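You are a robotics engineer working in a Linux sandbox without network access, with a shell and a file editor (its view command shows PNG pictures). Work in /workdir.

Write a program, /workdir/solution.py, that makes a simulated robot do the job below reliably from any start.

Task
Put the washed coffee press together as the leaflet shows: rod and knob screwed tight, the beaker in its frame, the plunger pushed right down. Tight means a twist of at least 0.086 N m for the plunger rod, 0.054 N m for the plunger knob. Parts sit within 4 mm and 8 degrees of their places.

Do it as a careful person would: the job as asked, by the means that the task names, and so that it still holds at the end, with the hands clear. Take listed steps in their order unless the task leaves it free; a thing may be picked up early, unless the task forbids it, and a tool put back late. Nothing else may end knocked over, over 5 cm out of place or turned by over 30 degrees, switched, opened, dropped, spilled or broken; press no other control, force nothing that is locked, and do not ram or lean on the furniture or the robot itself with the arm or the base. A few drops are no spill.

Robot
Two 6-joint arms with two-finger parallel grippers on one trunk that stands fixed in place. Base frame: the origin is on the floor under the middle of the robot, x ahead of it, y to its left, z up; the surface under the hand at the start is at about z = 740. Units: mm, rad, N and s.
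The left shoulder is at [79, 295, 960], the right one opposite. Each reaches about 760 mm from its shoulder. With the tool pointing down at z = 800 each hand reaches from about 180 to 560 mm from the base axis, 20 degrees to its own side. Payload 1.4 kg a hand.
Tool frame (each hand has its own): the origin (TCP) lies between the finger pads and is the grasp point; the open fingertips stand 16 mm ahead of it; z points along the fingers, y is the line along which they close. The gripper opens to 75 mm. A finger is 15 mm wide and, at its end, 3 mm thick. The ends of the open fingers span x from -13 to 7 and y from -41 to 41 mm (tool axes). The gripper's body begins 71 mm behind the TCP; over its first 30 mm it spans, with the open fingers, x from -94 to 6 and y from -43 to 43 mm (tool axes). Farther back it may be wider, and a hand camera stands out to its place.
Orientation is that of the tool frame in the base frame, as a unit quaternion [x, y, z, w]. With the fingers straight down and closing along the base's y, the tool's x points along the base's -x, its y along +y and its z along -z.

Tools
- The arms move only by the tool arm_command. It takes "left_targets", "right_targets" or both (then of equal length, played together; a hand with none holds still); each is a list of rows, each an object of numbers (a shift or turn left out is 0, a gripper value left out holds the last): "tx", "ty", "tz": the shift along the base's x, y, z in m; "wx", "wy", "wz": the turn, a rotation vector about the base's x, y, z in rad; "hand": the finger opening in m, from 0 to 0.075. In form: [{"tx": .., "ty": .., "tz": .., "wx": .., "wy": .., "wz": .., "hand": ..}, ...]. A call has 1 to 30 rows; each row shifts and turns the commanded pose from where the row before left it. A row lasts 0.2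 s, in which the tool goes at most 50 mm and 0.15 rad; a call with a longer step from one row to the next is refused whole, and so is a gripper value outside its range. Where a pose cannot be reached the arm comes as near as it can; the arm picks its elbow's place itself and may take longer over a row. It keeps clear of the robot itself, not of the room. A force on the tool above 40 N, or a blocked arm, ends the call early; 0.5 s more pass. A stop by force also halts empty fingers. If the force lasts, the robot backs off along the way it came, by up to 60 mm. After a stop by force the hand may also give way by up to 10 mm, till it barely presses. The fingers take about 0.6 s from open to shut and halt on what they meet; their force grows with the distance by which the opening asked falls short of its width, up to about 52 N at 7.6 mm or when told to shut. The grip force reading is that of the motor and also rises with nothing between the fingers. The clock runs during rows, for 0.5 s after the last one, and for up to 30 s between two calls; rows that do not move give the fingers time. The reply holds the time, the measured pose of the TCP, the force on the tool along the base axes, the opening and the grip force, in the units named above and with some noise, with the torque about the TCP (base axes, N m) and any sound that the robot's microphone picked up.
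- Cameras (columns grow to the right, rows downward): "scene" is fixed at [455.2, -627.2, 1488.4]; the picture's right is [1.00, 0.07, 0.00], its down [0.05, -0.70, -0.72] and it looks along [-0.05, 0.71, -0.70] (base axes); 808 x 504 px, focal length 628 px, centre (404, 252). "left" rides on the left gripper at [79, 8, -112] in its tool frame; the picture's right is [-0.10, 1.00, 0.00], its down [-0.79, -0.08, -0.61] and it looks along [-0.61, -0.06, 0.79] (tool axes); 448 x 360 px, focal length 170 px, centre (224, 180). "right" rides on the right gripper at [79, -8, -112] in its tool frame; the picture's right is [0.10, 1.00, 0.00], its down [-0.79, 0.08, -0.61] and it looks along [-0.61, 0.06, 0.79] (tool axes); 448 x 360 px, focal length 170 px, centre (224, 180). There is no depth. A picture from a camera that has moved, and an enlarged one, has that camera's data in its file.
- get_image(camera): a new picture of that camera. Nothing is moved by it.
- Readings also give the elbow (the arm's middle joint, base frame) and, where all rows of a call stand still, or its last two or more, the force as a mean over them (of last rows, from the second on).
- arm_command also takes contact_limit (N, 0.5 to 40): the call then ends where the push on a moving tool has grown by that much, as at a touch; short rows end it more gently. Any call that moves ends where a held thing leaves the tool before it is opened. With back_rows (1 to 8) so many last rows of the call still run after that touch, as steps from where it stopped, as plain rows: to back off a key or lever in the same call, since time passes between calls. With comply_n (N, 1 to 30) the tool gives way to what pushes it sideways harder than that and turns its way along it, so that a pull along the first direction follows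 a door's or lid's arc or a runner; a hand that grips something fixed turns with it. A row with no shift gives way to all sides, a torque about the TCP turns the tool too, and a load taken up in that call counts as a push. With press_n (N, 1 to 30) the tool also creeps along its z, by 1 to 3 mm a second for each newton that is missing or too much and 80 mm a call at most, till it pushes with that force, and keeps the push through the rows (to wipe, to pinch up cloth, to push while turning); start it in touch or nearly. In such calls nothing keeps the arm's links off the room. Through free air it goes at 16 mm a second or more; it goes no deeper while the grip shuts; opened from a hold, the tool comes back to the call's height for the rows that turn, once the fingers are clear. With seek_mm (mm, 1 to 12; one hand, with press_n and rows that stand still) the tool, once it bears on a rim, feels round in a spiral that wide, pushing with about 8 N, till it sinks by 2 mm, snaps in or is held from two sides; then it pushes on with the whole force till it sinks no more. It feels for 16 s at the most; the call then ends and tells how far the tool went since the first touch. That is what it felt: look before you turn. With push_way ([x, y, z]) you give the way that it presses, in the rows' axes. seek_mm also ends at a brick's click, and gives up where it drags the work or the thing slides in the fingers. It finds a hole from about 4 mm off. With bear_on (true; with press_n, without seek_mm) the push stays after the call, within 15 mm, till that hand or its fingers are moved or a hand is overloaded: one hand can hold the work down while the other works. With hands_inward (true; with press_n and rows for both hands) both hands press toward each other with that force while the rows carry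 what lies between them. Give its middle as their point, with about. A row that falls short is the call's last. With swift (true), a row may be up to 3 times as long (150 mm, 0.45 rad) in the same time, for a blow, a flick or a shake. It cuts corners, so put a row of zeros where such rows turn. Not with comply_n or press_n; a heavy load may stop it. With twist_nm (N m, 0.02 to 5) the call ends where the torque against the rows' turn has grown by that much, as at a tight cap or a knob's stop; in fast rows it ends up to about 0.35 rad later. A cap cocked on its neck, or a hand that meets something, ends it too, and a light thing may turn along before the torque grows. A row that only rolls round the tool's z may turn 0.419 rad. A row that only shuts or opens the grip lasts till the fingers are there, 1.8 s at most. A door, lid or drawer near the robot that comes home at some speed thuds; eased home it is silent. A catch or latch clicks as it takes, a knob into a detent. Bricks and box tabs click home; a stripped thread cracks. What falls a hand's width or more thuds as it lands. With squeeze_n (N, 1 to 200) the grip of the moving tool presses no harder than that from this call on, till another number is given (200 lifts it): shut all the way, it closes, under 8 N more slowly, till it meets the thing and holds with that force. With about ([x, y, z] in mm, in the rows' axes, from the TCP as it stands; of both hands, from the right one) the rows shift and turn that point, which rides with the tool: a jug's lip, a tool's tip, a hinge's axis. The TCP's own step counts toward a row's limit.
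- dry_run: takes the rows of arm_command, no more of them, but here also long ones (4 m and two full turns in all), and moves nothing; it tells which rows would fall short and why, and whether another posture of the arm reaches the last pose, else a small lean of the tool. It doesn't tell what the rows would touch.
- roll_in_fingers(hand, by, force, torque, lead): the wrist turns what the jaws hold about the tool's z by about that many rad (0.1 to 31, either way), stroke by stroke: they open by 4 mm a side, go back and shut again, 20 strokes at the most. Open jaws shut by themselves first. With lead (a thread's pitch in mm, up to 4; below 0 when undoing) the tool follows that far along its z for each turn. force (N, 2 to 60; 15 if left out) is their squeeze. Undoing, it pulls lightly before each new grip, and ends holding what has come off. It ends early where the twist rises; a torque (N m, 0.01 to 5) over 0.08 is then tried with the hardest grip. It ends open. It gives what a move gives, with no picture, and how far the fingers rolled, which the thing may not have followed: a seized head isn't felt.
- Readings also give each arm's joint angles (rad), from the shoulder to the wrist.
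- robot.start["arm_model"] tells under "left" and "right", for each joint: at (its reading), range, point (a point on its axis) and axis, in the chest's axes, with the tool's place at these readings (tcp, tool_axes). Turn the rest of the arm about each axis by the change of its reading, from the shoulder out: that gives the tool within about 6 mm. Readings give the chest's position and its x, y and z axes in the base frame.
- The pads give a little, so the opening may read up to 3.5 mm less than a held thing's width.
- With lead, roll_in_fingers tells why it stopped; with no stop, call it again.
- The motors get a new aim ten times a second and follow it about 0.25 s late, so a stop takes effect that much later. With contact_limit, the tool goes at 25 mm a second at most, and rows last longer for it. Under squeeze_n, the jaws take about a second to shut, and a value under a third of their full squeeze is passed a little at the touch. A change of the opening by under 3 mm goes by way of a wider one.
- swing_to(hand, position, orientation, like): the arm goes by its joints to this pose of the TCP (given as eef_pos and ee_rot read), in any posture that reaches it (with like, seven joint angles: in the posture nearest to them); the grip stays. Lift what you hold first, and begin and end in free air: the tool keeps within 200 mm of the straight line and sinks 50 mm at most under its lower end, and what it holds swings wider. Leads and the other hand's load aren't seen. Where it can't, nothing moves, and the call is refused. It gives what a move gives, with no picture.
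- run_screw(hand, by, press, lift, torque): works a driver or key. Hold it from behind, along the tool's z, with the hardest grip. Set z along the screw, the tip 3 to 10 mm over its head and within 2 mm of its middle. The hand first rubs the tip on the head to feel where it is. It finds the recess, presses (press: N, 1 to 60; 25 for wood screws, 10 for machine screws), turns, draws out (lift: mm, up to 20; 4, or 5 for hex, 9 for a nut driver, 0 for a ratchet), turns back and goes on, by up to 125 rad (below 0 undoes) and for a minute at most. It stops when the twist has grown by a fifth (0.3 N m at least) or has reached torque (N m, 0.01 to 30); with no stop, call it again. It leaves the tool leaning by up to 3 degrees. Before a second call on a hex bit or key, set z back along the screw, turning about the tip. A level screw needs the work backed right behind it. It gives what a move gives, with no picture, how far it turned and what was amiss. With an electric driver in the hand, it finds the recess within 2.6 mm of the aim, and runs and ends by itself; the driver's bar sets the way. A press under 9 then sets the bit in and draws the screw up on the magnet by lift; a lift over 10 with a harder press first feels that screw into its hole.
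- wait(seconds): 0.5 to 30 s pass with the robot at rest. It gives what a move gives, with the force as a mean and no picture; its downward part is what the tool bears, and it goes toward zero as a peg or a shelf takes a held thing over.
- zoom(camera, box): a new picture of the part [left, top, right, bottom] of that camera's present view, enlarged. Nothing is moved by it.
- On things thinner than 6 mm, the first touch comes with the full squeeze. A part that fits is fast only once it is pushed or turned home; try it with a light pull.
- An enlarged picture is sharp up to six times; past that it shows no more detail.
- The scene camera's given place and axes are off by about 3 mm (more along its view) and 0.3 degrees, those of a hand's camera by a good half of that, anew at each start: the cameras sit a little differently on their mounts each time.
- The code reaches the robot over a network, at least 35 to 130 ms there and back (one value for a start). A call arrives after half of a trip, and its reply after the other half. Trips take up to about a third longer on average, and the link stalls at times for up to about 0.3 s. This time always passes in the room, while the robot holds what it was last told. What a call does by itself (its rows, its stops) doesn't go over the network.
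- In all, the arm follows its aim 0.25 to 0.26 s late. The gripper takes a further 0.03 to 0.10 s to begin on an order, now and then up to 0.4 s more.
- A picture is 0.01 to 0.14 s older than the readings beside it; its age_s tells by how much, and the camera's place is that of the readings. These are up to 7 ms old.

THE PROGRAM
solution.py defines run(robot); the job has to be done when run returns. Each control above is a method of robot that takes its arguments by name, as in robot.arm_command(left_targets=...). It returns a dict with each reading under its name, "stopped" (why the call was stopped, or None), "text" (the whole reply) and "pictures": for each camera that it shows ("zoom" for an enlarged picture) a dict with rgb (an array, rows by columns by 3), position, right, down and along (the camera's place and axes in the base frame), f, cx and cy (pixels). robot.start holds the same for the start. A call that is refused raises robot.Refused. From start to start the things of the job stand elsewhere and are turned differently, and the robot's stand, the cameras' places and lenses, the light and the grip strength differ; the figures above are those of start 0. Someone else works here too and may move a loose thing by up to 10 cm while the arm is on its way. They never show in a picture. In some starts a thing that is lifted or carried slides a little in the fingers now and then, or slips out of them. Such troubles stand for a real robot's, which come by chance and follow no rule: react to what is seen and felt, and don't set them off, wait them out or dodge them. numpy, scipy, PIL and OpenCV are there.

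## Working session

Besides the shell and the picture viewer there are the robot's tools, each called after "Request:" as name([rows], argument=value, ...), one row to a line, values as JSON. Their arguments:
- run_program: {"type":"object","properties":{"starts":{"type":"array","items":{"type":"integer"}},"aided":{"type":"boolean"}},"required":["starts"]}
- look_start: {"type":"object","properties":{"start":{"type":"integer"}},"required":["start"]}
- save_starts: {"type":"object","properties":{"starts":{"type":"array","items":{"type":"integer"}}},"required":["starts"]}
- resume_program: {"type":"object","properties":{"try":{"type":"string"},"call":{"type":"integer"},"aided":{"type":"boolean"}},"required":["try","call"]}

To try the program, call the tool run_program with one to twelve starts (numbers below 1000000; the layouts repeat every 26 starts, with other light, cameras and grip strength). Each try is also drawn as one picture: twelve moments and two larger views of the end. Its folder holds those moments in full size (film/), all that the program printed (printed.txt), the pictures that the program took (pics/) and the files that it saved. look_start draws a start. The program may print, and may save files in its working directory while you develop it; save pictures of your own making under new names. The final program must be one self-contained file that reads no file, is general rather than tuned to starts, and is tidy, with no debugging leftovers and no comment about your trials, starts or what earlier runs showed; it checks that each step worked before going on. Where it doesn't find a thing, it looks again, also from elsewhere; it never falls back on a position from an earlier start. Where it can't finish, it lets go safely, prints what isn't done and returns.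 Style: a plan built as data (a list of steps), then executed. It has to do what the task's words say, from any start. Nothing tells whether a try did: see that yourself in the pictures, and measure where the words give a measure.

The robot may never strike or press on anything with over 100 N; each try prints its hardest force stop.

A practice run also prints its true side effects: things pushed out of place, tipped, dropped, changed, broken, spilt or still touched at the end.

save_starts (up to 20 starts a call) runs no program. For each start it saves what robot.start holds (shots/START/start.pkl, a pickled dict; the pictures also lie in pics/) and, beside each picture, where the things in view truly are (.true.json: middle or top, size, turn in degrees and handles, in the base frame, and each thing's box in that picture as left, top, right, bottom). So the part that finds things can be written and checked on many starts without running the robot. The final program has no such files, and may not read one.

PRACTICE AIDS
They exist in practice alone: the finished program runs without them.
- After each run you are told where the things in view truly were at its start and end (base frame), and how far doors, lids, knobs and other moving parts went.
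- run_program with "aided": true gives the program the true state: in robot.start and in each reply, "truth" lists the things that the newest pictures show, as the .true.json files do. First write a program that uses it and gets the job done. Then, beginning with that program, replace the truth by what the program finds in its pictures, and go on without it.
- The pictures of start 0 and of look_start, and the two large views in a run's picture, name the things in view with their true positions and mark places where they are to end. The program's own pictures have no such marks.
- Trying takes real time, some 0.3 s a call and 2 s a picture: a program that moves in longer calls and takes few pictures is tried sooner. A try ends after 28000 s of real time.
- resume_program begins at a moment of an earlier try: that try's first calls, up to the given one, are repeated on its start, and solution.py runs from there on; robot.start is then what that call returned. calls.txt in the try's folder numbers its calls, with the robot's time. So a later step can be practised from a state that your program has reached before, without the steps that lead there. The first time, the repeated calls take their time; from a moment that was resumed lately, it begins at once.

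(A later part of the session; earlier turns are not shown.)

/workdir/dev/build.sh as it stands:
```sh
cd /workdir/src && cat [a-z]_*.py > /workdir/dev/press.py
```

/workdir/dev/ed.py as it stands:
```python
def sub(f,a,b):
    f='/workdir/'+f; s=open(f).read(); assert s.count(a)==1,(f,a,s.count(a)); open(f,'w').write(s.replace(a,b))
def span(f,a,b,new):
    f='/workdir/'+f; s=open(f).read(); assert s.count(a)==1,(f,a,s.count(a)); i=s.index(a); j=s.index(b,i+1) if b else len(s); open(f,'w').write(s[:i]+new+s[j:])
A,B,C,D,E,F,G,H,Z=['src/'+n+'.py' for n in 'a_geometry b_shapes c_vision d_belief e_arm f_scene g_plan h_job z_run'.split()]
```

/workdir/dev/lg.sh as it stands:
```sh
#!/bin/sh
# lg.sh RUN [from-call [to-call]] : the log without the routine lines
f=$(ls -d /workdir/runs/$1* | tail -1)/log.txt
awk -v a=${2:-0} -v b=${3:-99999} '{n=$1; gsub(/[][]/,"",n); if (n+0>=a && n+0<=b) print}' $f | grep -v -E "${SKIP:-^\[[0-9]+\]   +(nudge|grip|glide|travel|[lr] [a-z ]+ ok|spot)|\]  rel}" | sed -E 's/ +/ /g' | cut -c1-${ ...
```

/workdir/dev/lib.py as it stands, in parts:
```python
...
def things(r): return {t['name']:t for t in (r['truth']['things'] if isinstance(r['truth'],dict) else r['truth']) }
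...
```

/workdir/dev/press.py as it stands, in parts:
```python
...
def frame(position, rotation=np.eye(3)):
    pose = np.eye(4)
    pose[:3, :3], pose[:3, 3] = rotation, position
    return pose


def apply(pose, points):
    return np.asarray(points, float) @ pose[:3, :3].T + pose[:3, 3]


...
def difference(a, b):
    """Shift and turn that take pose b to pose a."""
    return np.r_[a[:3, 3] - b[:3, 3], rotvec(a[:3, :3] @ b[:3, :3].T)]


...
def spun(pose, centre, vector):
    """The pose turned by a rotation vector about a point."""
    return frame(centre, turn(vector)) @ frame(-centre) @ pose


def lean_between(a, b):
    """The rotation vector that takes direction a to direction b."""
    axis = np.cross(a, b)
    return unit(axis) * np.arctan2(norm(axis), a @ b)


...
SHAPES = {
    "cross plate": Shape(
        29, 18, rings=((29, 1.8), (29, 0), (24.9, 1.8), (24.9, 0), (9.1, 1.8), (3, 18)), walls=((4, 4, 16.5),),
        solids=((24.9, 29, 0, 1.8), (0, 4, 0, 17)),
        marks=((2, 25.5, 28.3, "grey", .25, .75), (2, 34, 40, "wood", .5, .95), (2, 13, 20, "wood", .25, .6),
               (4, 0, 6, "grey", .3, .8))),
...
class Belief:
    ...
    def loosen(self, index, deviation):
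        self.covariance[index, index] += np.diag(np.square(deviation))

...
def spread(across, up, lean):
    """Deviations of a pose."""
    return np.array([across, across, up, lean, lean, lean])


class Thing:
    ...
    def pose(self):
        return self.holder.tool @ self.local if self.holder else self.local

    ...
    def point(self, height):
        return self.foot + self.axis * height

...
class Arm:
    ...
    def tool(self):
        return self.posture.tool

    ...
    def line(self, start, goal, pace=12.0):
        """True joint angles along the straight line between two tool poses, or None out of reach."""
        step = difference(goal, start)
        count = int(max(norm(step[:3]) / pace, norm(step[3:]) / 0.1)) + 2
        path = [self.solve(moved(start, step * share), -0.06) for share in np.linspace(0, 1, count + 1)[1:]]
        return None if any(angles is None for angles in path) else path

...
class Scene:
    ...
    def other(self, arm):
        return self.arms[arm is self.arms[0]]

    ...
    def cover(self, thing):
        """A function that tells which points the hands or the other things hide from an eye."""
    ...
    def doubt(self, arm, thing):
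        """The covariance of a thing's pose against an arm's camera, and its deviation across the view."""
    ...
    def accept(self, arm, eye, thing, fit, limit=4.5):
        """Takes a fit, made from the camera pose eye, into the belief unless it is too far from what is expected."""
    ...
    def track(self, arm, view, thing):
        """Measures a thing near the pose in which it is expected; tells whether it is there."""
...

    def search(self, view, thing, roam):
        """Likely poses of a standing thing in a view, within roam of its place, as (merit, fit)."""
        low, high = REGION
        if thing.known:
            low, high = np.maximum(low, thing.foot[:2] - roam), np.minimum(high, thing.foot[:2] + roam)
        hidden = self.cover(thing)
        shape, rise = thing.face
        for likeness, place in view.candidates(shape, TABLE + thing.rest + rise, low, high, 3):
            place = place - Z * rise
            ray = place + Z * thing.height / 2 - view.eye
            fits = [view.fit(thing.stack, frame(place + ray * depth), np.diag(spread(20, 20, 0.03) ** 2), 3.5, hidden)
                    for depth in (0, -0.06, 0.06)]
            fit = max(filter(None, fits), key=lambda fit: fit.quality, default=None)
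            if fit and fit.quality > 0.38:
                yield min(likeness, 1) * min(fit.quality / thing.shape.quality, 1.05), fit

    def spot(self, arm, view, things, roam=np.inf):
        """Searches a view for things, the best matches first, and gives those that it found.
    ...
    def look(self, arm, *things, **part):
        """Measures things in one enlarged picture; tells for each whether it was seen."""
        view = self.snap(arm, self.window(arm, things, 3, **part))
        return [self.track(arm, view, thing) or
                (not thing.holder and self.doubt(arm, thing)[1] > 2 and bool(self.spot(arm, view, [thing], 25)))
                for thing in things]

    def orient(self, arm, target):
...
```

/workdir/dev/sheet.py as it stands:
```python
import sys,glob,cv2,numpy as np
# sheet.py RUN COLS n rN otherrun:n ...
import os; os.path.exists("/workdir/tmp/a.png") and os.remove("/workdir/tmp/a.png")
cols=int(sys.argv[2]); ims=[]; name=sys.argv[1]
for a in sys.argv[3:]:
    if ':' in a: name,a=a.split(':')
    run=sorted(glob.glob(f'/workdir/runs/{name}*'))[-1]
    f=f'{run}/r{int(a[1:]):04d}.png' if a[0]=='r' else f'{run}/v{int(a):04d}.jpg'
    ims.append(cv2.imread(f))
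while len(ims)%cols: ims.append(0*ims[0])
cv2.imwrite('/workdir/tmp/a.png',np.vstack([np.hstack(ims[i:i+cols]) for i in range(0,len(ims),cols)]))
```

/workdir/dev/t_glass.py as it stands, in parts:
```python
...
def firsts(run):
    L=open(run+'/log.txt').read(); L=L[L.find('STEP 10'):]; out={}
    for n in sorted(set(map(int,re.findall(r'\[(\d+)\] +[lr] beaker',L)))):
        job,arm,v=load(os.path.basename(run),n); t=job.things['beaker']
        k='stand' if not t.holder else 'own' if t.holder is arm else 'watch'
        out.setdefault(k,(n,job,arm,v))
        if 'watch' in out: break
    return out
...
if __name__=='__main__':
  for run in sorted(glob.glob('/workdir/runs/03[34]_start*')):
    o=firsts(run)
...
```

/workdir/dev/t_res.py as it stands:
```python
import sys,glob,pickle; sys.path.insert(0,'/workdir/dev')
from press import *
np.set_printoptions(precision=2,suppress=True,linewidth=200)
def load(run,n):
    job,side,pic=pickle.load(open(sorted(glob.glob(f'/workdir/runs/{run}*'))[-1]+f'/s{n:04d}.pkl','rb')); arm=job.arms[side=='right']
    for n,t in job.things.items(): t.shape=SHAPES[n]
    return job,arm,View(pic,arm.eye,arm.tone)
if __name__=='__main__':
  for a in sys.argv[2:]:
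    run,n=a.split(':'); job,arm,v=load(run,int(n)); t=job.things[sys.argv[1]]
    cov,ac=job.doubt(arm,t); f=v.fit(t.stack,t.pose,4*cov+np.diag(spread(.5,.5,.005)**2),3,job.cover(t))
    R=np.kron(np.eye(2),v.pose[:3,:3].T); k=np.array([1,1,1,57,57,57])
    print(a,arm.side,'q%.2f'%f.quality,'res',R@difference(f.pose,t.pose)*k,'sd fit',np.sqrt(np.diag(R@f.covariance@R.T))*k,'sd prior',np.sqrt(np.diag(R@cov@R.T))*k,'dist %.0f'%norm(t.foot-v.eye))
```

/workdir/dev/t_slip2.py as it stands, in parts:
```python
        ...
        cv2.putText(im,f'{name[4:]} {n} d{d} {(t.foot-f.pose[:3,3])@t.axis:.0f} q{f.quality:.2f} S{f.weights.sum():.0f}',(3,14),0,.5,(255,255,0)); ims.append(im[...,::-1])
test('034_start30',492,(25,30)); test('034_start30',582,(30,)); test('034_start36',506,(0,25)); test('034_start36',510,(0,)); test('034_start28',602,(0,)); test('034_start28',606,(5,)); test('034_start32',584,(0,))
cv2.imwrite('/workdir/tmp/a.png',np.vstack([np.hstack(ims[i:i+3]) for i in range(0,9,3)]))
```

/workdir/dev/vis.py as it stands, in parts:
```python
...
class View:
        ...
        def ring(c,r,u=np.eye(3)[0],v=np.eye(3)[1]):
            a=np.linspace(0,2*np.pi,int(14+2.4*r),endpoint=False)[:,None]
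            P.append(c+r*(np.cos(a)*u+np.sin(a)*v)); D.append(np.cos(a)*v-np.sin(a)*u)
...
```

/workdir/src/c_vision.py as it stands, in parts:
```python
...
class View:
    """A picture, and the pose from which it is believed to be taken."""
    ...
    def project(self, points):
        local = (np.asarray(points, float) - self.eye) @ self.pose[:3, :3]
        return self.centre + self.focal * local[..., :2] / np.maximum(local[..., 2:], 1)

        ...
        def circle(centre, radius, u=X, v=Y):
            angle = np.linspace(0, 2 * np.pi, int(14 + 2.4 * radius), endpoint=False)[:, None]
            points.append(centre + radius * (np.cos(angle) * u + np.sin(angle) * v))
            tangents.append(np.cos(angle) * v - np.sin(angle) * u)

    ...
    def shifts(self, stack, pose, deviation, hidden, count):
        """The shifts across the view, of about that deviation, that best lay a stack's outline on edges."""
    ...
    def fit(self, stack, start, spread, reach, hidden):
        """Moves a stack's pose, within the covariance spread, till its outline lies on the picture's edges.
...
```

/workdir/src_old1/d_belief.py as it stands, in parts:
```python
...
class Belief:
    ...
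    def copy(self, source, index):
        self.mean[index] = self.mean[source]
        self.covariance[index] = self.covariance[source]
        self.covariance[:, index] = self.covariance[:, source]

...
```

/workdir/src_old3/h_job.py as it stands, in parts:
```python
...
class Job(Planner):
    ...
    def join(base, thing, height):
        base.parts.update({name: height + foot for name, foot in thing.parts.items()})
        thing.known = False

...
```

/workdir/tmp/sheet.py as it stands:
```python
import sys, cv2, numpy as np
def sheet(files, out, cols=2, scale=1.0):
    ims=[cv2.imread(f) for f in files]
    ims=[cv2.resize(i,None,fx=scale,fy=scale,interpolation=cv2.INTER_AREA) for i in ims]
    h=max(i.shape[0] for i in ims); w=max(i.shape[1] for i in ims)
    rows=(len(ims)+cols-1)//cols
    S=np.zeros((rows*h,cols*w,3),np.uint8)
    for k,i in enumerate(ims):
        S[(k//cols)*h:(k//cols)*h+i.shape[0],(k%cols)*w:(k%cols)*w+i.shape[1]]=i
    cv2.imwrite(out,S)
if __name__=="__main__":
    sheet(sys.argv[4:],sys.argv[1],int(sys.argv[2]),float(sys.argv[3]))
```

View /workdir/tmp/a.png

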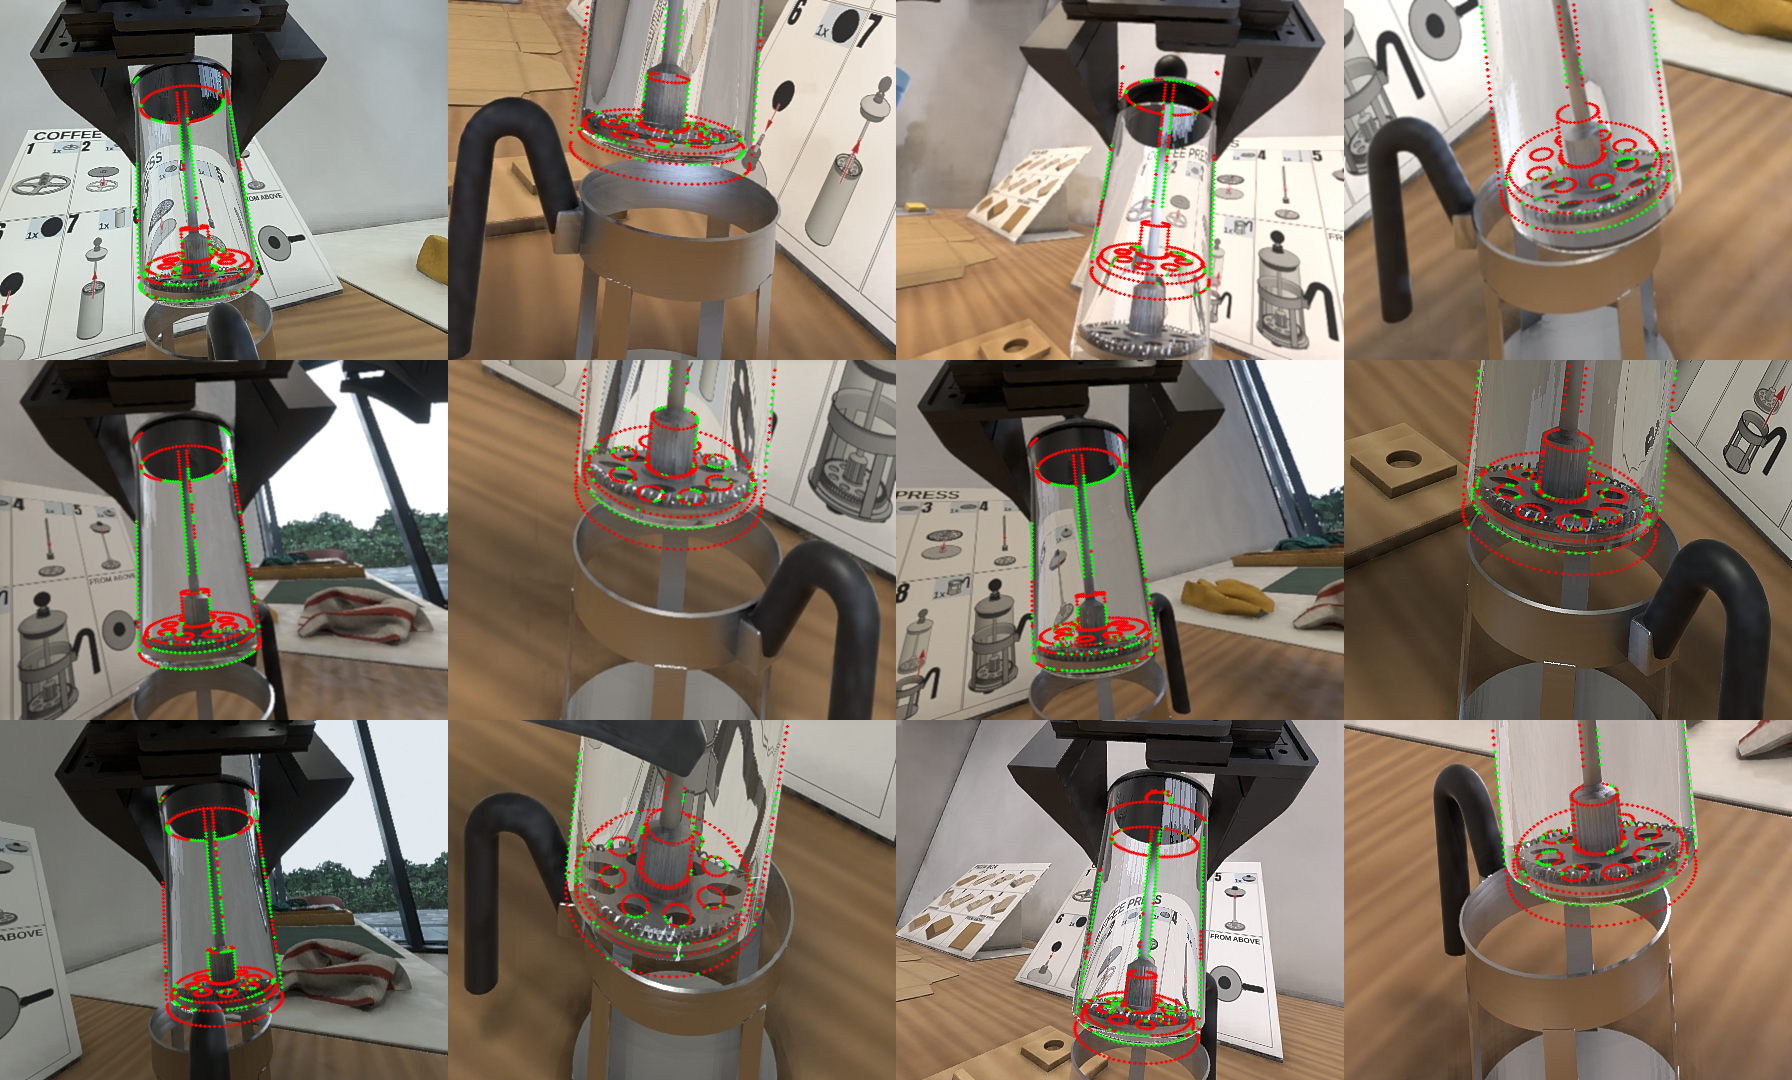

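```bash
cd /workdir/dev; cp ../src_old6/b_shapes.py ../src_old6/c_vision.py ../src/; sh build.sh
cat > t_scan.py <<'E'
from t_res import *
from t_glass import firsts
import os,dataclasses
import matplotlib; matplotlib.use('Agg'); import matplotlib.pyplot as plt
def scan(job,arm,v,t,pose,ds):
    hid=job.cover(t); cov=np.diag(spread(2,1,.02)**2); out=[]
    for d in ds:
        f=v.fit(t.stack,pose@frame(-Z*d),cov,2,hid)
        if not f: out.append((d,0,0)); continue
        loc=apply(inv(f.pose),f.points); ring=~((abs(np.hypot(*loc[:,:2].T)-33)<.3)&(loc[:,2]>3)&(loc[:,2]<115))
        out.append(((pose[:3,3]-f.pose[:3,3])@pose[:3,2],f.quality,f.weights[ring].sum()/max(ring.sum(),20)))
    return np.array(out)
fig,ax=plt.subplots(4,5,figsize=(18,11)); ax=list(ax.flat); ds=np.arange(-30,45,3)
for run in sorted(glob.glob('/workdir/runs/03[34]_start*')):
    o=firsts(run)
    if 'watch' not in o: continue
    a=ax.pop(0); a.set_title(os.path.basename(run)); local=o['own'][1].things['beaker'].local
    for k,c in (('own','b'),('watch','r')):
        n,job,arm,v=o[k]; t=job.things['beaker']; r=scan(job,arm,v,t,t.holder.tool@local,ds)
        a.plot(r[:,0],r[:,2],c+'.-'); a.plot(r[:,0],r[:,1],c+':'); a.set_ylim(0,.9)
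for ns in ((499,500),(501,502),(582,)):
    a=ax.pop(0)
    for n in ns:
      try:
        job,arm,v=load('034_start30',n); t=job.things['beaker']; r=scan(job,arm,v,t,t.pose,ds); c='b' if arm is t.holder else 'r'
        a.plot(r[:,0],r[:,2],c+'.-'); a.plot(r[:,0],r[:,1],c+':'); a.set_ylim(0,.9); a.set_title(str(ns))
      except Exception as e: print(n,e)
plt.tight_layout(); plt.savefig('/workdir/tmp/a.png',dpi=90)
E
python3 t_scan.py; SKIP='nudge|grip' ./lg.sh 034_start30 488 525
```

```text
[489] glide r miss [-0.7 -0.9 -1.7 -0.2 0.4 -0.2]
[491] travel r [479.6 5.4 920.6] miss [-1. 2. 0.2 0.6 -0.5 0.5]
[492] r beaker ok q0.40 n97 s2.0 sd2.1 [-0.9 -0.2 2.5]
[492] r frame NO q0.26 n98 s-1.0 sd2.1 
[492] spot r []
[494] travel l [365.6 124.7 991.9] miss [-2. -0.7 -1.3 0.1 0.4 -0.3]
[495] l frame ok q0.52 n214 s0.7 sd2.4 [ 0. -0. -0.]
[496] l frame ok q0.41 n153 s0.8 sd0.3 [ 0.1 -0.1 -0. ]
[496] l beaker NO q0.28 n80 s-1.0 sd2.1 
[497] r frame NO q0.20 n105 s-1.0 sd2.1 
[497] spot r []
[497] r beaker ok q0.37 n74 s2.6 sd1.0 [-1. -0.4 0.5]
[497] rel [-1.6 -3.5 32.7] lean [ 0.4 -0.3]
[498] glide r miss [ 1.8 2.6 4.6 0.4 -0.7 0.3]
[499] l frame NO q0.15 n99 s-1.0 sd0.2 
[499] l beaker ok q0.44 n83 s4.3 sd1.9 [-5.6 -2.9 -5.4]
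[500] r frame NO q0.23 n56 s-1.0 sd1.4 
[500] r beaker ok q0.38 n80 s1.6 sd0.7 [ 0. 0.1 -0. ]
[501] l frame ok q0.56 n156 s3.0 sd3.0 [-7.5 -5.1 0. ]
[501] l beaker NO q0.26 n270 s-1.0 sd0.9 
[502] r frame NO q0.42 n85 s13.8 sd1.4 
[502] r beaker ok q0.43 n117 s1.3 sd0.6 [-0.1 0.1 0. ]
[502] rel [ 1.1 1.1 -1.1] lean [ 1.4 -2.9]
[503] glide r miss [ 1.5 3.5 6. 0.7 -0.5 0. ]
[504] l frame NO q0.51 n99 s8.2 sd0.4 
[504] l beaker NO q0.52 n74 s4.8 sd1.4 
[505] r frame ok q0.43 n96 s3.5 sd1.7 [ 0. 0.2 -0. ]
[505] r beaker ok q0.35 n81 s0.5 sd0.5 [-0. 0. 0.]
[505] rel [ 2. -0.6 7.3] lean [0.3 0. ]
[511] l frame NO q0.50 n102 s6.8 sd0.4 
[511] l beaker ok q0.39 n91 s4.0 sd1.2 [-2.9 -1.9 -3.1]
[512] r frame NO q0.38 n95 s8.2 sd1.1 
[512] r beaker ok q0.39 n80 s0.5 sd0.4 [0. 0. 0.]
[513] l frame ok q0.57 n158 s1.6 sd3.0 [-3. -2.6 -0. ]
[513] l beaker NO q0.21 n308 s-1.0 sd0.7 
[514] r frame ok q0.41 n95 s3.2 sd1.1 [-0.1 -0.2 -0. ]
[514] r beaker ok q0.44 n115 s0.7 sd0.4 [-0. 0. -0.]
[514] rel [1.9 2.7 5.7] lean [ 0.7 -1. ]
[516] l frame ok q0.52 n98 s1.4 sd0.4 [-0.2 -0.2 -0. ]
[516] l beaker ok q0.42 n90 s4.4 sd0.8 [-1.9 0.6 -2.2]
[517] r frame NO q0.40 n87 s11.1 sd0.8 
[517] r beaker ok q0.37 n79 s1.1 sd0.4 [-0. 0. -0.]
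[517] rel [-0.7 1.5 1.3] lean [ 1.4 -1.9]
[518] glide r miss [ 1.7 0.4 4.2 0.5 -0.3 -0.1]
[519] l frame ok q0.53 n99 s2.5 sd0.3 [-0.2 -0.3 -0. ]
[519] l beaker ok q0.39 n86 s1.3 sd1.3 [ 0.3 -0.9 0. ]
[520] r frame NO q0.45 n94 s7.0 sd1.1 
[520] r beaker ok q0.38 n80 s0.7 sd0.3 [ 0. -0. -0.]
[520] rel [ 0.6 -0. 4.7] lean [ 0.5 -0.3]
[524] l frame ok q0.53 n100 s3.3 sd0.2 [ 0.2 -0.2 0. ]
[524] l beaker ok q0.40 n88 s2.8 sd1.0 [-1.2 0.5 -1.5]
[525] r frame NO q0.34 n95 s8.7 sd1.1 
[525] r beaker ok q0.37 n79 s0.5 sd0.3 [ 0. 0. -0.]
[525] rel [-0.3 1.9 4.4] lean [ 0.5 -0.3]Traceback (most recent call last):
  File "/workdir/dev/t_scan.py", line 4, in <module>
    import matplotlib; matplotlib.use('Agg'); import matplotlib.pyplot as plt
    ^^^^^^^^^^^^^^^^^
ModuleNotFoundError: No module named 'matplotlib'
```

```bash
cd /workdir/dev; python3 - <<'E'
s=open('t_scan.py').read()
s=s.replace("import matplotlib; matplotlib.use('Agg'); import matplotlib.pyplot as plt\n",'''class Ax:
    def __init__(s): s.im=np.full((240,340,3),255,np.uint8); [cv2.line(s.im,(0,int(240-y*266)),(340,int(240-y*266)),(220,220,220)) for y in np.arange(0,1,.1)]; [cv2.line(s.im,(int(140+4*x),0),(int(140+4*x),240),(220,220,220) if x else (0,0,0)) for x in range(-30,50,10)]
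    def set_title(s,t): cv2.putText(s.im,t,(3,14),0,.5,(0,0,0))
    def set_ylim(s,*a): pass
    def plot(s,x,y,st):
        c=(255,0,0) if st[0]=='b' else (0,0,255); p=np.c_[140+4*x,240-y*266].astype(np.int32)
        if ':' in st: [cv2.circle(s.im,tuple(q.tolist()),2,c,-1) for q in p]
        else: cv2.polylines(s.im,[p],False,c,2)
''').replace("fig,ax=plt.subplots(4,5,figsize=(18,11)); ax=list(ax.flat)","AX=[Ax() for _ in range(20)]; ax=list(AX)").replace("plt.tight_layout(); plt.savefig('/workdir/tmp/a.png',dpi=90)","cv2.imwrite('/workdir/tmp/a.png',np.vstack([np.hstack([a.im for a in AX[i:i+5]]) for i in range(0,20,5)]))")
open('t_scan.py','w').write(s)
E
python3 t_scan.py; cp ../tmp/a.png ../tmp/b.png; python3 sheet.py 034_start30 4 r495 r501 r513 r502; 
```

```text
(no output)
```

View /workdir/tmp/b.png

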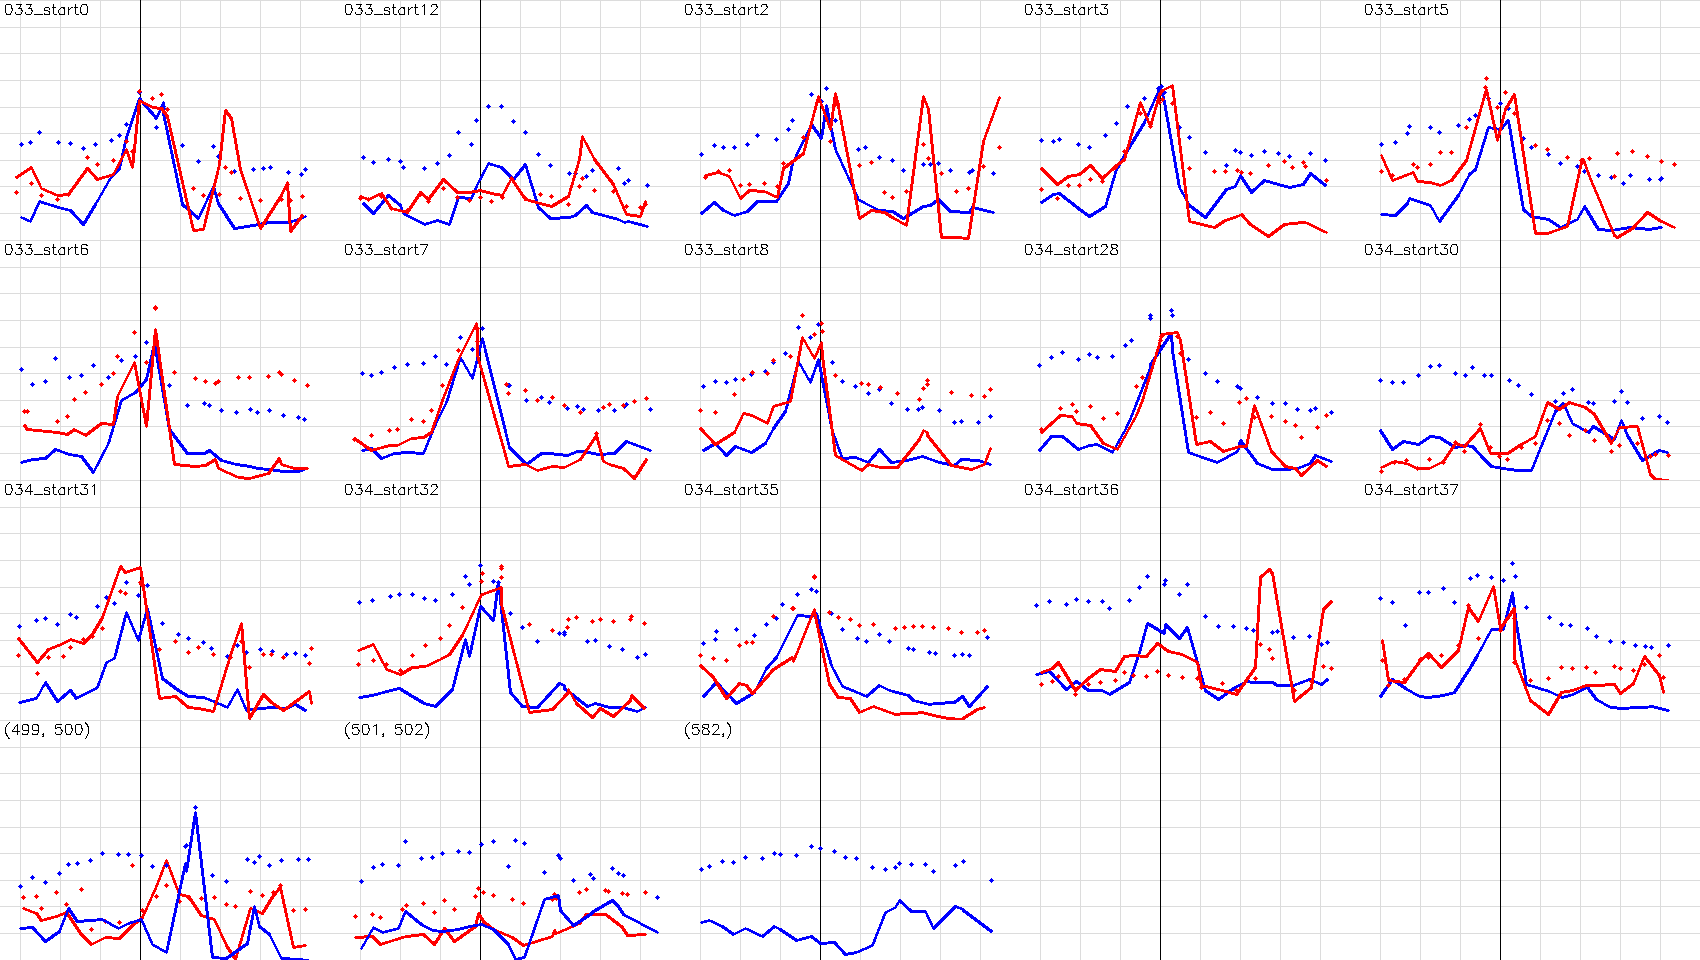

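View /workdir/tmp/a.png

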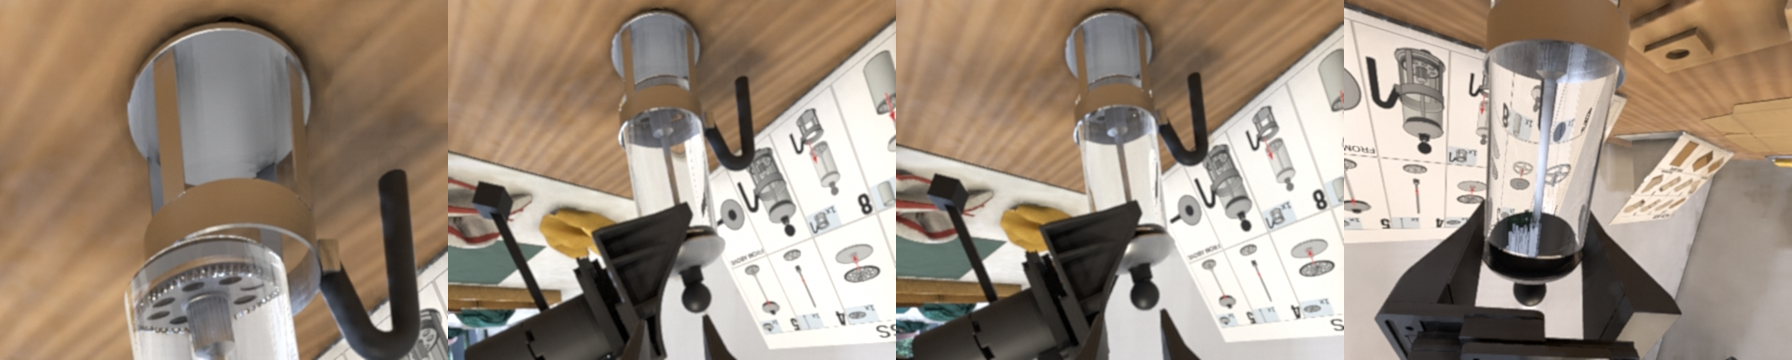

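```bash
cd /workdir/dev; python3 - <<'E'
from t_res import *
ims=[]
for n in (501,513,502,492):
    job,arm,v=load('034_start30',n); t=job.things['beaker']; hid=job.cover(t); print(t.parts)
    stack=[e for e in t.stack if not e[0] is SHAPES['beaker']]
    fs=[]
    for d in (0,20,40):
        pose=t.pose@frame(-Z*d); cov=np.diag(spread(6,6,.05)**2)
        fs+=[v.fit(t.stack,frame(s)@pose,cov,2,hid) for s in v.shifts(t.stack,pose,10,hid,2)]
    fs=sorted(filter(None,fs),key=lambda f:-f.quality)
    for f in fs[:3]: print(n,'%.2f'%f.quality,len(f.points),'grip point moved',apply(f.pose,Z*74)-t.point(74),'in tool',t.holder.tool[:3,:3].T@(apply(f.pose,Z*74)-t.point(74)),lean_between(t.axis,f.pose[:3,2])*57)
    f=fs[0]; im=v.rgb.copy()
    for u,w in zip(v.project(f.points),f.weights): cv2.circle(im,tuple(np.round(u*4).astype(int).tolist()),3,(0,255,0) if w>.4 else (255,0,0),-1,cv2.LINE_AA,2)
    ims.append(im[::-1,::-1,::-1])
cv2.imwrite('/workdir/tmp/a.png',np.hstack(ims))
E
```

```text
{'beaker': 0.0, 'lid': 106.0, 'rod': 10.0, 'knob': 151.0}
501 0.30 286 grip point moved [  9.09   0.32 -26.31] in tool [21.46 -5.   17.02] [ 1.26  2.87 -0.13]
501 0.27 277 grip point moved [-2.53  3.62  0.67] in tool [-0.62  4.41 -0.23] [-0.94  0.55  0.03]
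501 0.27 279 grip point moved [-2.57  3.56  0.57] in tool [-0.5   4.39 -0.26] [-0.85  0.58  0.03]
{'beaker': 0.0, 'lid': 106.0, 'rod': 10.0, 'knob': 151.0}
513 0.27 273 grip point moved [ -1.58   0.66 -39.93] in tool [37.91  1.74 12.51] [-0.9   1.24  0.  ]
513 0.26 310 grip point moved [-4.65  4.95 -3.67] in tool [3.7  6.76 0.41] [ 0.02  1.15 -0.01]
513 0.26 308 grip point moved [-4.02  4.61 -4.06] in tool [3.96 6.12 0.83] [ 0.08  1.46 -0.01]
{'beaker': 0.0, 'lid': 106.0, 'rod': 10.0, 'knob': 151.0}
502 0.44 153 grip point moved [  4.83   2.43 -17.  ] in tool [13.7  -0.82 11.4 ] [-2.98  5.46  0.  ]
502 0.35 189 grip point moved [ -1.42  -0.78 -32.95] in tool [31.1   0.15 11.01] [ 1.63 -2.49 -0.01]
502 0.35 191 grip point moved [ -1.26  -0.68 -32.82] in tool [30.91  0.14 11.14] [ 1.67 -2.69 -0.01]
{'beaker': 0.0, 'lid': 106.0, 'rod': 10.0, 'knob': 151.0}
492 0.36 177 grip point moved [ -2.13  -1.04 -16.51] in tool [16.25  0.46  3.73] [ 2.64 -0.21 -0.02]
492 0.32 207 grip point moved [ -3.46  -1.83 -30.76] in tool [30.1   0.65  7.39] [ 1.68 -1.1  -0.  ]
492 0.30 220 grip point moved [ -0.82   1.38 -23.21] in tool [21.61  1.69  8.43] [-0.49  1.53 -0.01]
```

View /workdir/tmp/a.png

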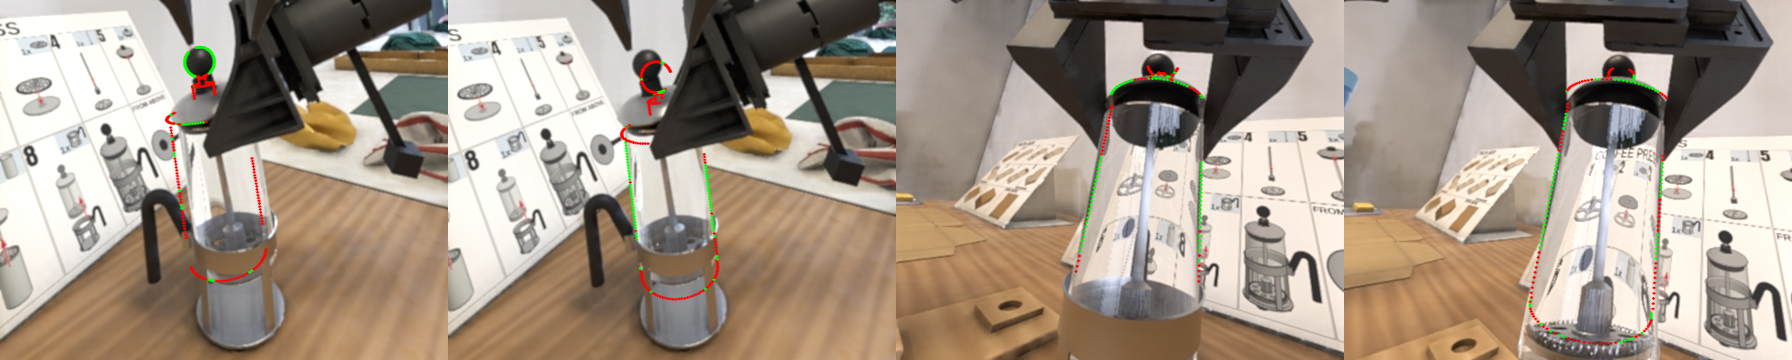

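```bash
cd /workdir/dev; python3 - <<'E'
from t_res import *
import time
ims=[]
for n in (501,513,502,492,496):
    job,arm,v=load('034_start30',n); t=job.things['beaker']; hid=job.cover(t); tool=t.holder.tool
    fs=[]; t0=time.time()
    for d,a in product((0,15,30),np.linspace(-.24,.24,7)):
        pose=frame(-Z*d)@spun(t.pose,tool[:3,3],tool[:3,1]*a); cov=np.diag(spread(6,6,.05)**2)
        fs+=[v.fit(t.stack,frame(s)@pose,cov,2,hid) for s in v.shifts(t.stack,pose,6,hid,1)]
    fs=sorted(filter(None,fs),key=lambda f:-f.quality); print(time.time()-t0)
    for f in fs[:5]: print(n,'%.2f'%f.quality,len(f.points),'grip point moved',apply(f.pose,Z*74)-t.point(74),'in tool',t.holder.tool[:3,:3].T@(apply(f.pose,Z*74)-t.point(74)),tool[:3,:3].T@lean_between(t.axis,f.pose[:3,2])*57)
    f=fs[0]; im=v.rgb.copy()
    for u,w in zip(v.project(f.points),f.weights): cv2.circle(im,tuple(np.round(u*4).astype(int).tolist()),3,(0,255,0) if w>.4 else (255,0,0),-1,cv2.LINE_AA,2)
    ims.append(im[::-1,::-1,::-1])
cv2.imwrite('/workdir/tmp/a.png',np.hstack(ims[:4]))
E
```

```text
4.008334636688232
501 0.38 282 grip point moved [  7.06  -5.82 -25.98] in tool [23.12 -8.85 12.08] [-0.62  5.32  1.67]
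501 0.33 291 grip point moved [ -0.18   1.76 -24.92] in tool [22.73  1.52 10.26] [-0.26  4.62  0.65]
501 0.31 280 grip point moved [  3.59  -9.66 -25.23] in tool [24.34 -9.98  7.13] [-0.68  8.76  1.79]
501 0.30 285 grip point moved [  8.67   0.14 -26.27] in tool [21.58 -4.91 16.59] [-0.91  1.89  2.58]
501 0.28 238 grip point moved [  0.82  -3.31 -28.63] in tool [26.96 -3.2   9.71] [-0.24 -2.64  0.75]
4.1820104122161865
513 0.40 286 grip point moved [  5.75  -3.22 -29.44] in tool [26.86 -5.79 12.45] [-0.69  4.83  1.95]
513 0.39 283 grip point moved [  5.5   -3.23 -29.42] in tool [26.91 -5.65 12.25] [-0.71  4.96  2.  ]
513 0.32 283 grip point moved [  3.09  -9.44 -28.95] in tool [28.36 -9.25  6.83] [-0.54  8.84  1.4 ]
513 0.32 283 grip point moved [  3.79 -10.01 -29.01] in tool [ 28.35 -10.12   7.07] [-0.44  8.73  1.11]
513 0.30 299 grip point moved [  7.65   0.97 -29.6 ] in tool [25.66 -3.51 16.28] [-0.82  2.05  2.39]
3.9244349002838135
502 0.45 127 grip point moved [  0.56   2.24 -17.57] in tool [15.59  1.49  8.29] [ 0.3  -3.61 -0.8 ]
502 0.45 122 grip point moved [ -1.37  -1.35 -19.38] in tool [18.65 -0.33  5.6 ] [-0.48 -5.73  1.47]
502 0.45 121 grip point moved [ -1.4   -1.35 -19.51] in tool [18.78 -0.31  5.62] [-0.48 -5.27  1.46]
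502 0.45 121 grip point moved [ -1.4   -1.37 -19.47] in tool [18.75 -0.33  5.6 ] [-0.48 -5.45  1.46]
502 0.45 122 grip point moved [ -1.34  -1.33 -19.36] in tool [18.62 -0.33  5.62] [-0.47 -5.78  1.46]
3.3601644039154053
492 0.39 174 grip point moved [ -2.64  -1.45 -16.64] in tool [16.61  0.42  3.16] [-0.79 -3.24  2.16]
492 0.37 206 grip point moved [ -0.22  -0.32 -16.78] in tool [15.8  -0.06  5.66] [-0.54  7.6   1.43]
492 0.37 205 grip point moved [ -0.15  -0.3  -16.69] in tool [15.69 -0.08  5.7 ] [-0.54  7.1   1.42]
492 0.37 116 grip point moved [-2.54 -2.22  3.15] in tool [-1.74 -0.34 -4.26] [-0.71 -2.2   1.93]
492 0.36 117 grip point moved [-3.22 -2.77  3.58] in tool [-1.83 -0.4  -5.23] [-0.75 -4.23  2.06]
2.964130401611328
496 0.59 106 grip point moved [ -3.86  -0.51 -30.81] in tool [29.99  1.95  7.81] [-0.64  4.68  1.7 ]
496 0.53 106 grip point moved [ -4.16  -0.49 -32.07] in tool [31.25  2.15  8.04] [-0.07  4.3   0.22]
496 0.52 106 grip point moved [ -3.94  -0.64 -32.18] in tool [31.32  1.89  8.16] [-0.15  4.39  0.42]
496 0.51 107 grip point moved [ -5.5    0.35 -31.91] in tool [31.31  3.61  7.42] [ 0.77  3.27 -1.99]
496 0.51 107 grip point moved [ -5.56   0.36 -31.99] in tool [31.4   3.65  7.4 ] [ 0.86  3.14 -2.22]
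```

View /workdir/tmp/a.png

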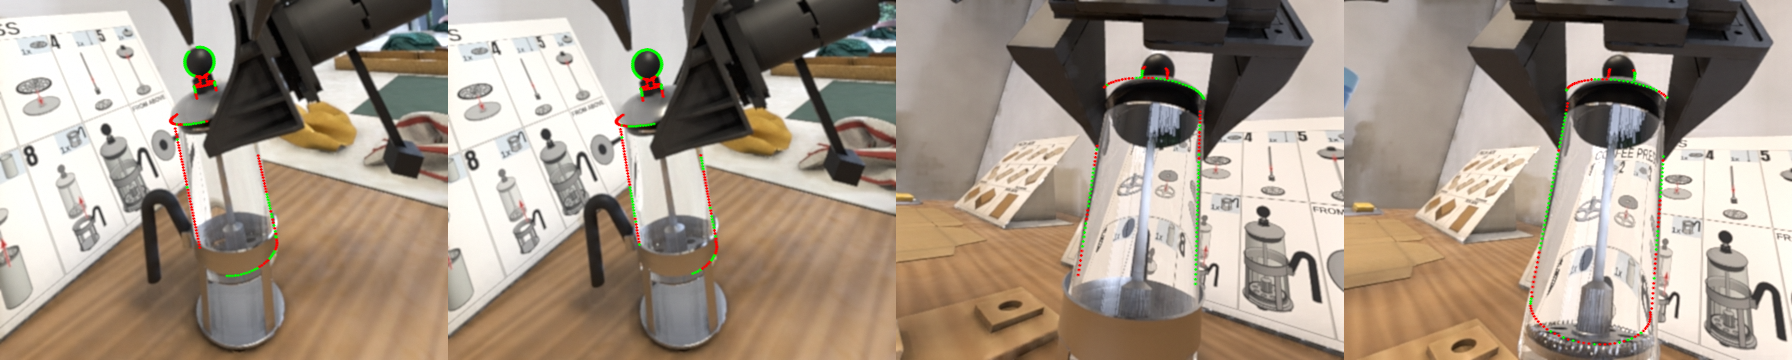

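```bash
cd /workdir/dev; python3 - <<'E'
from ed import *
sub(F,'''    def search(self, view, thing, roam):''','''    def refit(self, arm, view, thing):
        """Searches a view for the other hand's load, which may have slid and turned between the pads."""
        tool, hidden = thing.holder.tool, self.cover(thing)
        poses = [frame(-Z * drop) @ spun(thing.pose, tool[:3, 3], tool[:3, 1] * tilt)
                 for drop, tilt in product(np.arange(0, thing.height / 5, 14), np.linspace(-0.24, 0.24, 7))]
        fits = [view.fit(thing.stack, frame(shift) @ pose, np.diag(spread(6, 6, 0.05) ** 2), 2, hidden)
                for pose in poses for shift in view.shifts(thing.stack, pose, 5, hidden, 1)]
        fit = max(filter(None, fits), key=lambda fit: fit.quality, default=None)
        if not fit or fit.quality < 0.75 * thing.shape.quality:
            return False
        self.belief.loosen(thing.index, difference(inv(tool) @ fit.pose, thing.local) * [1, 0, 1, 0, 1, 0])
        return self.accept(arm, view.pose, thing, fit)

    def search(self, view, thing, roam):''')
sub(F,'''        return [self.track(arm, view, thing) or
                (not thing.holder and self.doubt(arm, thing)[1] > 2 and bool(self.spot(arm, view, [thing], 25)))
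                for thing in things]
''','''
        def search(thing):
            if thing.holder:
                return thing.holder is not arm and self.refit(arm, view, thing)
            return self.doubt(arm, thing)[1] > 2 and bool(self.spot(arm, view, [thing], 25))
        return [self.track(arm, view, thing) or search(thing) for thing in things]
''')
E
sh build.sh; cat > t_refit.py <<'E'
from t_res import *
import re,os,collections
from multiprocessing import Pool
def one(run):
    out=[]; L=open(run+'/log.txt').read().split('\n'); step=0; cnt=collections.Counter()
    for l in L:
        m=re.search(r'STEP (\d+)',l)
        if m: step=int(m[1])
        m=re.match(r'\[(\d+)\] +([lr]) (\w+).* (ok|NO) (.*)',l)
        if not m or step<2 or step in(5,8): continue
        n=int(m[1])
        if not os.path.exists(run+f'/s{n:04d}.pkl'): continue
        job,side,pic=pickle.load(open(run+f'/s{n:04d}.pkl','rb')); arm=job.arms[side=='right']; t=job.other(arm).held
        if not t or not t.name.startswith(m[3]): continue
        cnt[t.name,m[4]]+=1
        if m[4]=='ok' or cnt[t.name,'NO']>4: continue
        v=View(pic,arm.eye,arm.tone); p=t.pose; q=[]
        A=job.accept; job.accept=lambda a,e,t,f:(q.append(f.quality),A(a,e,t,f))[1]
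        r=job.refit(arm,v,t); out.append(f'{os.path.basename(run)} {n} {t.name} {m[5][:22]} -> {r} {np.round(q,2)} {t.foot-p[:3,3]} {norm(lean_between(p[:3,2],t.axis))*57:.1f}')
    return out,cnt
if __name__=='__main__':
    tot=collections.Counter()
    for o,c in Pool(2).map(one,sorted(glob.glob(sys.argv[1]))): print('\n'.join(o)); tot+=c
    print(sorted(tot.items()))
E
OMP_NUM_THREADS=1 python3 t_refit.py '/workdir/runs/03[34]_start*' | grep . | cut -c1-130
```

```text
033_start0 119 spring plate q0.24 n98 s-1.0 sd0.4  -> False [] [0. 0. 0.] 0.0
033_start0 122 spring plate q0.31 n88 s-1.0 sd1.2  -> False [] [0. 0. 0.] 0.0
033_start0 441 knob - sd1.5  -> False [] [0. 0. 0.] 0.0
033_start0 444 knob - sd1.4  -> False [] [0. 0. 0.] 0.0
033_start0 451 knob - sd1.2  -> False [] [0. 0. 0.] 0.0
033_start0 456 knob - sd1.1  -> False [] [0. 0. 0.] 0.0
033_start0 574 plunger q0.28 n270 s-1.0 sd2.8 -> False [] [0. 0. 0.] 0.0
033_start0 577 plunger q0.34 n246 s5.3 sd2.7  -> False [] [0. 0. 0.] 0.0
033_start0 585 plunger q0.30 n247 s-1.0 sd2.7 -> False [] [0. 0. 0.] 0.0
033_start0 593 plunger q0.33 n248 s5.5 sd2.7  -> False [] [0. 0. 0.] 0.0
033_start12 334 knob - sd1.4  -> False [] [0. 0. 0.] 0.0
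033_start12 337 knob - sd1.3  -> False [] [0. 0. 0.] 0.0
033_start12 345 knob - sd1.1  -> False [] [0. 0. 0.] 0.0
033_start12 353 knob - sd1.1  -> False [] [0. 0. 0.] 0.0
033_start12 473 plunger q0.29 n270 s-1.0 sd2.6 -> False [] [0. 0. 0.] 0.0
033_start12 494 plunger q0.36 n215 s8.0 sd2.8  -> False [] [0. 0. 0.] 0.0
033_start12 496 plunger q0.43 n283 s-1.0 sd9.6 -> False [] [0. 0. 0.] 0.0
033_start12 498 plunger q0.43 n278 s-1.0 sd13. -> False [] [0. 0. 0.] 0.0
033_start12 578 beaker q0.58 n84 s7.0 sd1.9  -> True [0.62] [-6.63 -0.53 -6.38] 1.4
033_start12 580 beaker q0.49 n271 s-1.0 sd9.5 -> True [0.49] [-6.72 -0.07 -7.7 ] 2.9
033_start2 119 spring plate q0.29 n113 s-1.0 sd0.8 -> False [] [0. 0. 0.] 0.0
033_start2 412 knob - sd0.9  -> False [] [0. 0. 0.] 0.0
033_start2 415 knob - sd1.2  -> False [] [0. 0. 0.] 0.0
033_start2 422 knob - sd1.0  -> False [] [0. 0. 0.] 0.0
033_start2 428 knob - sd0.9  -> False [] [0. 0. 0.] 0.0
033_start2 623 beaker q0.55 n231 s14.1 sd0.9 -> True [0.54] [-0.32  1.46 -7.93] 0.1
033_start2 642 beaker q0.52 n199 s6.3 sd0.8  -> True [0.52] [-0.02  0.58 -6.1 ] 0.0
033_start2 647 beaker q0.51 n215 s7.3 sd0.9  -> True [0.52] [-0.25  0.6  -7.39] 0.1
033_start3 87 spring plate q0.29 n145 s-1.0 sd1.2 -> False [] [0. 0. 0.] 0.0
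033_start3 90 spring plate q0.28 n115 s-1.0 sd1.4 -> False [] [0. 0. 0.] 0.0
033_start3 93 spring plate q0.30 n114 s-1.0 sd1.3 -> False [] [0. 0. 0.] 0.0
033_start3 337 knob - sd1.2  -> False [] [0. 0. 0.] 0.0
033_start3 345 knob - sd0.9  -> False [] [0. 0. 0.] 0.0
033_start3 352 knob - sd0.9  -> False [] [0. 0. 0.] 0.0
033_start3 482 plunger q0.32 n154 s-1.0 sd2.8 -> False [] [0. 0. 0.] 0.0
033_start5 341 knob - sd1.4  -> False [] [0. 0. 0.] 0.0
033_start5 344 knob - sd1.3  -> False [] [0. 0. 0.] 0.0
033_start5 350 knob - sd1.1  -> False [] [0. 0. 0.] 0.0
033_start5 355 knob - sd1.0  -> False [] [0. 0. 0.] 0.0
033_start6 328 knob - sd1.4  -> False [] [0. 0. 0.] 0.0
033_start6 331 knob - sd1.3  -> False [] [0. 0. 0.] 0.0
033_start6 339 knob - sd1.2  -> False [] [0. 0. 0.] 0.0
033_start6 343 knob - sd1.1  -> False [] [0. 0. 0.] 0.0
033_start8 334 knob q0.30 n15 s-1.0 sd1.2  -> False [] [0. 0. 0.] 0.0
033_start8 342 knob - sd1.1  -> False [] [0. 0. 0.] 0.0
033_start8 349 knob - sd0.9  -> False [] [0. 0. 0.] 0.0
033_start8 502 beaker q0.63 n80 s8.0 sd1.8  -> True [0.56] [-0.33  0.07  1.15] 0.1
034_start27 102 spring plate q0.28 n138 s-1.0 sd1.2 -> False [] [0. 0. 0.] 0.0
034_start27 115 spring plate q0.30 n119 s-1.0 sd1.1 -> False [] [0. 0. 0.] 0.0
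034_start30 455 plunger q0.30 n254 s-1.0 sd1.6 -> False [] [0. 0. 0.] 0.0
034_start30 496 beaker q0.28 n80 s-1.0 sd2.1  -> True [0.59] [ -8.59  -3.92 -31.45] 4.7
034_start30 501 beaker q0.26 n270 s-1.0 sd0.9 -> False [] [0. 0. 0.] 0.0
034_start30 504 beaker q0.52 n74 s4.8 sd1.4  -> True [0.56] [ -2.83  -1.92 -29.29] 1.9
034_start30 513 beaker q0.21 n308 s-1.0 sd0.7 -> False [] [0. 0. 0.] 0.0
034_start31 565 plunger q0.25 n250 s-1.0 sd1.1 -> False [] [0. 0. 0.] 0.0
034_start31 573 plunger q0.32 n255 s-1.0 sd1.0 -> False [] [0. 0. 0.] 0.0
034_start31 577 plunger q0.31 n257 s-1.0 sd0.8 -> False [] [0. 0. 0.] 0.0
034_start32 487 plunger q0.31 n257 s-1.0 sd1.5 -> False [] [0. 0. 0.] 0.0
034_start32 490 plunger q0.32 n251 s-1.0 sd1.4 -> False [] [0. 0. 0.] 0.0
034_start32 610 beaker q0.50 n297 s4.7 sd0.5  -> True [0.5] [ 0.17  0.82 -2.5 ] 0.6
034_start36 458 plunger q0.32 n259 s-1.0 sd1.8 -> False [] [0. 0. 0.] 0.0
034_start36 510 beaker q0.47 n81 s8.2 sd1.5  -> True [0.59] [-7.27 -3.15 -3.62] 0.1
034_start36 513 beaker q0.62 n90 s5.6 sd1.6  -> True [0.62] [-6.37 -1.77 -1.65] 0.1
034_start36 516 beaker q0.57 n86 s5.7 sd1.2  -> True [0.62] [-5.8  -1.94 -2.96] 0.1
034_start36 521 beaker q0.58 n88 s6.4 sd1.1  -> True [0.61] [-5.31 -1.9  -3.49] 0.2
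034_start37 541 beaker q0.27 n49 s-1.0 sd2.8  -> False [] [0. 0. 0.] 0.0
[(('beaker', 'NO'), 39), (('beaker', 'ok'), 122), (('knob', 'NO'), 28), (('knob', 'ok'), 30), (('lid', 'ok'), 82), (('mesh disc', 
```

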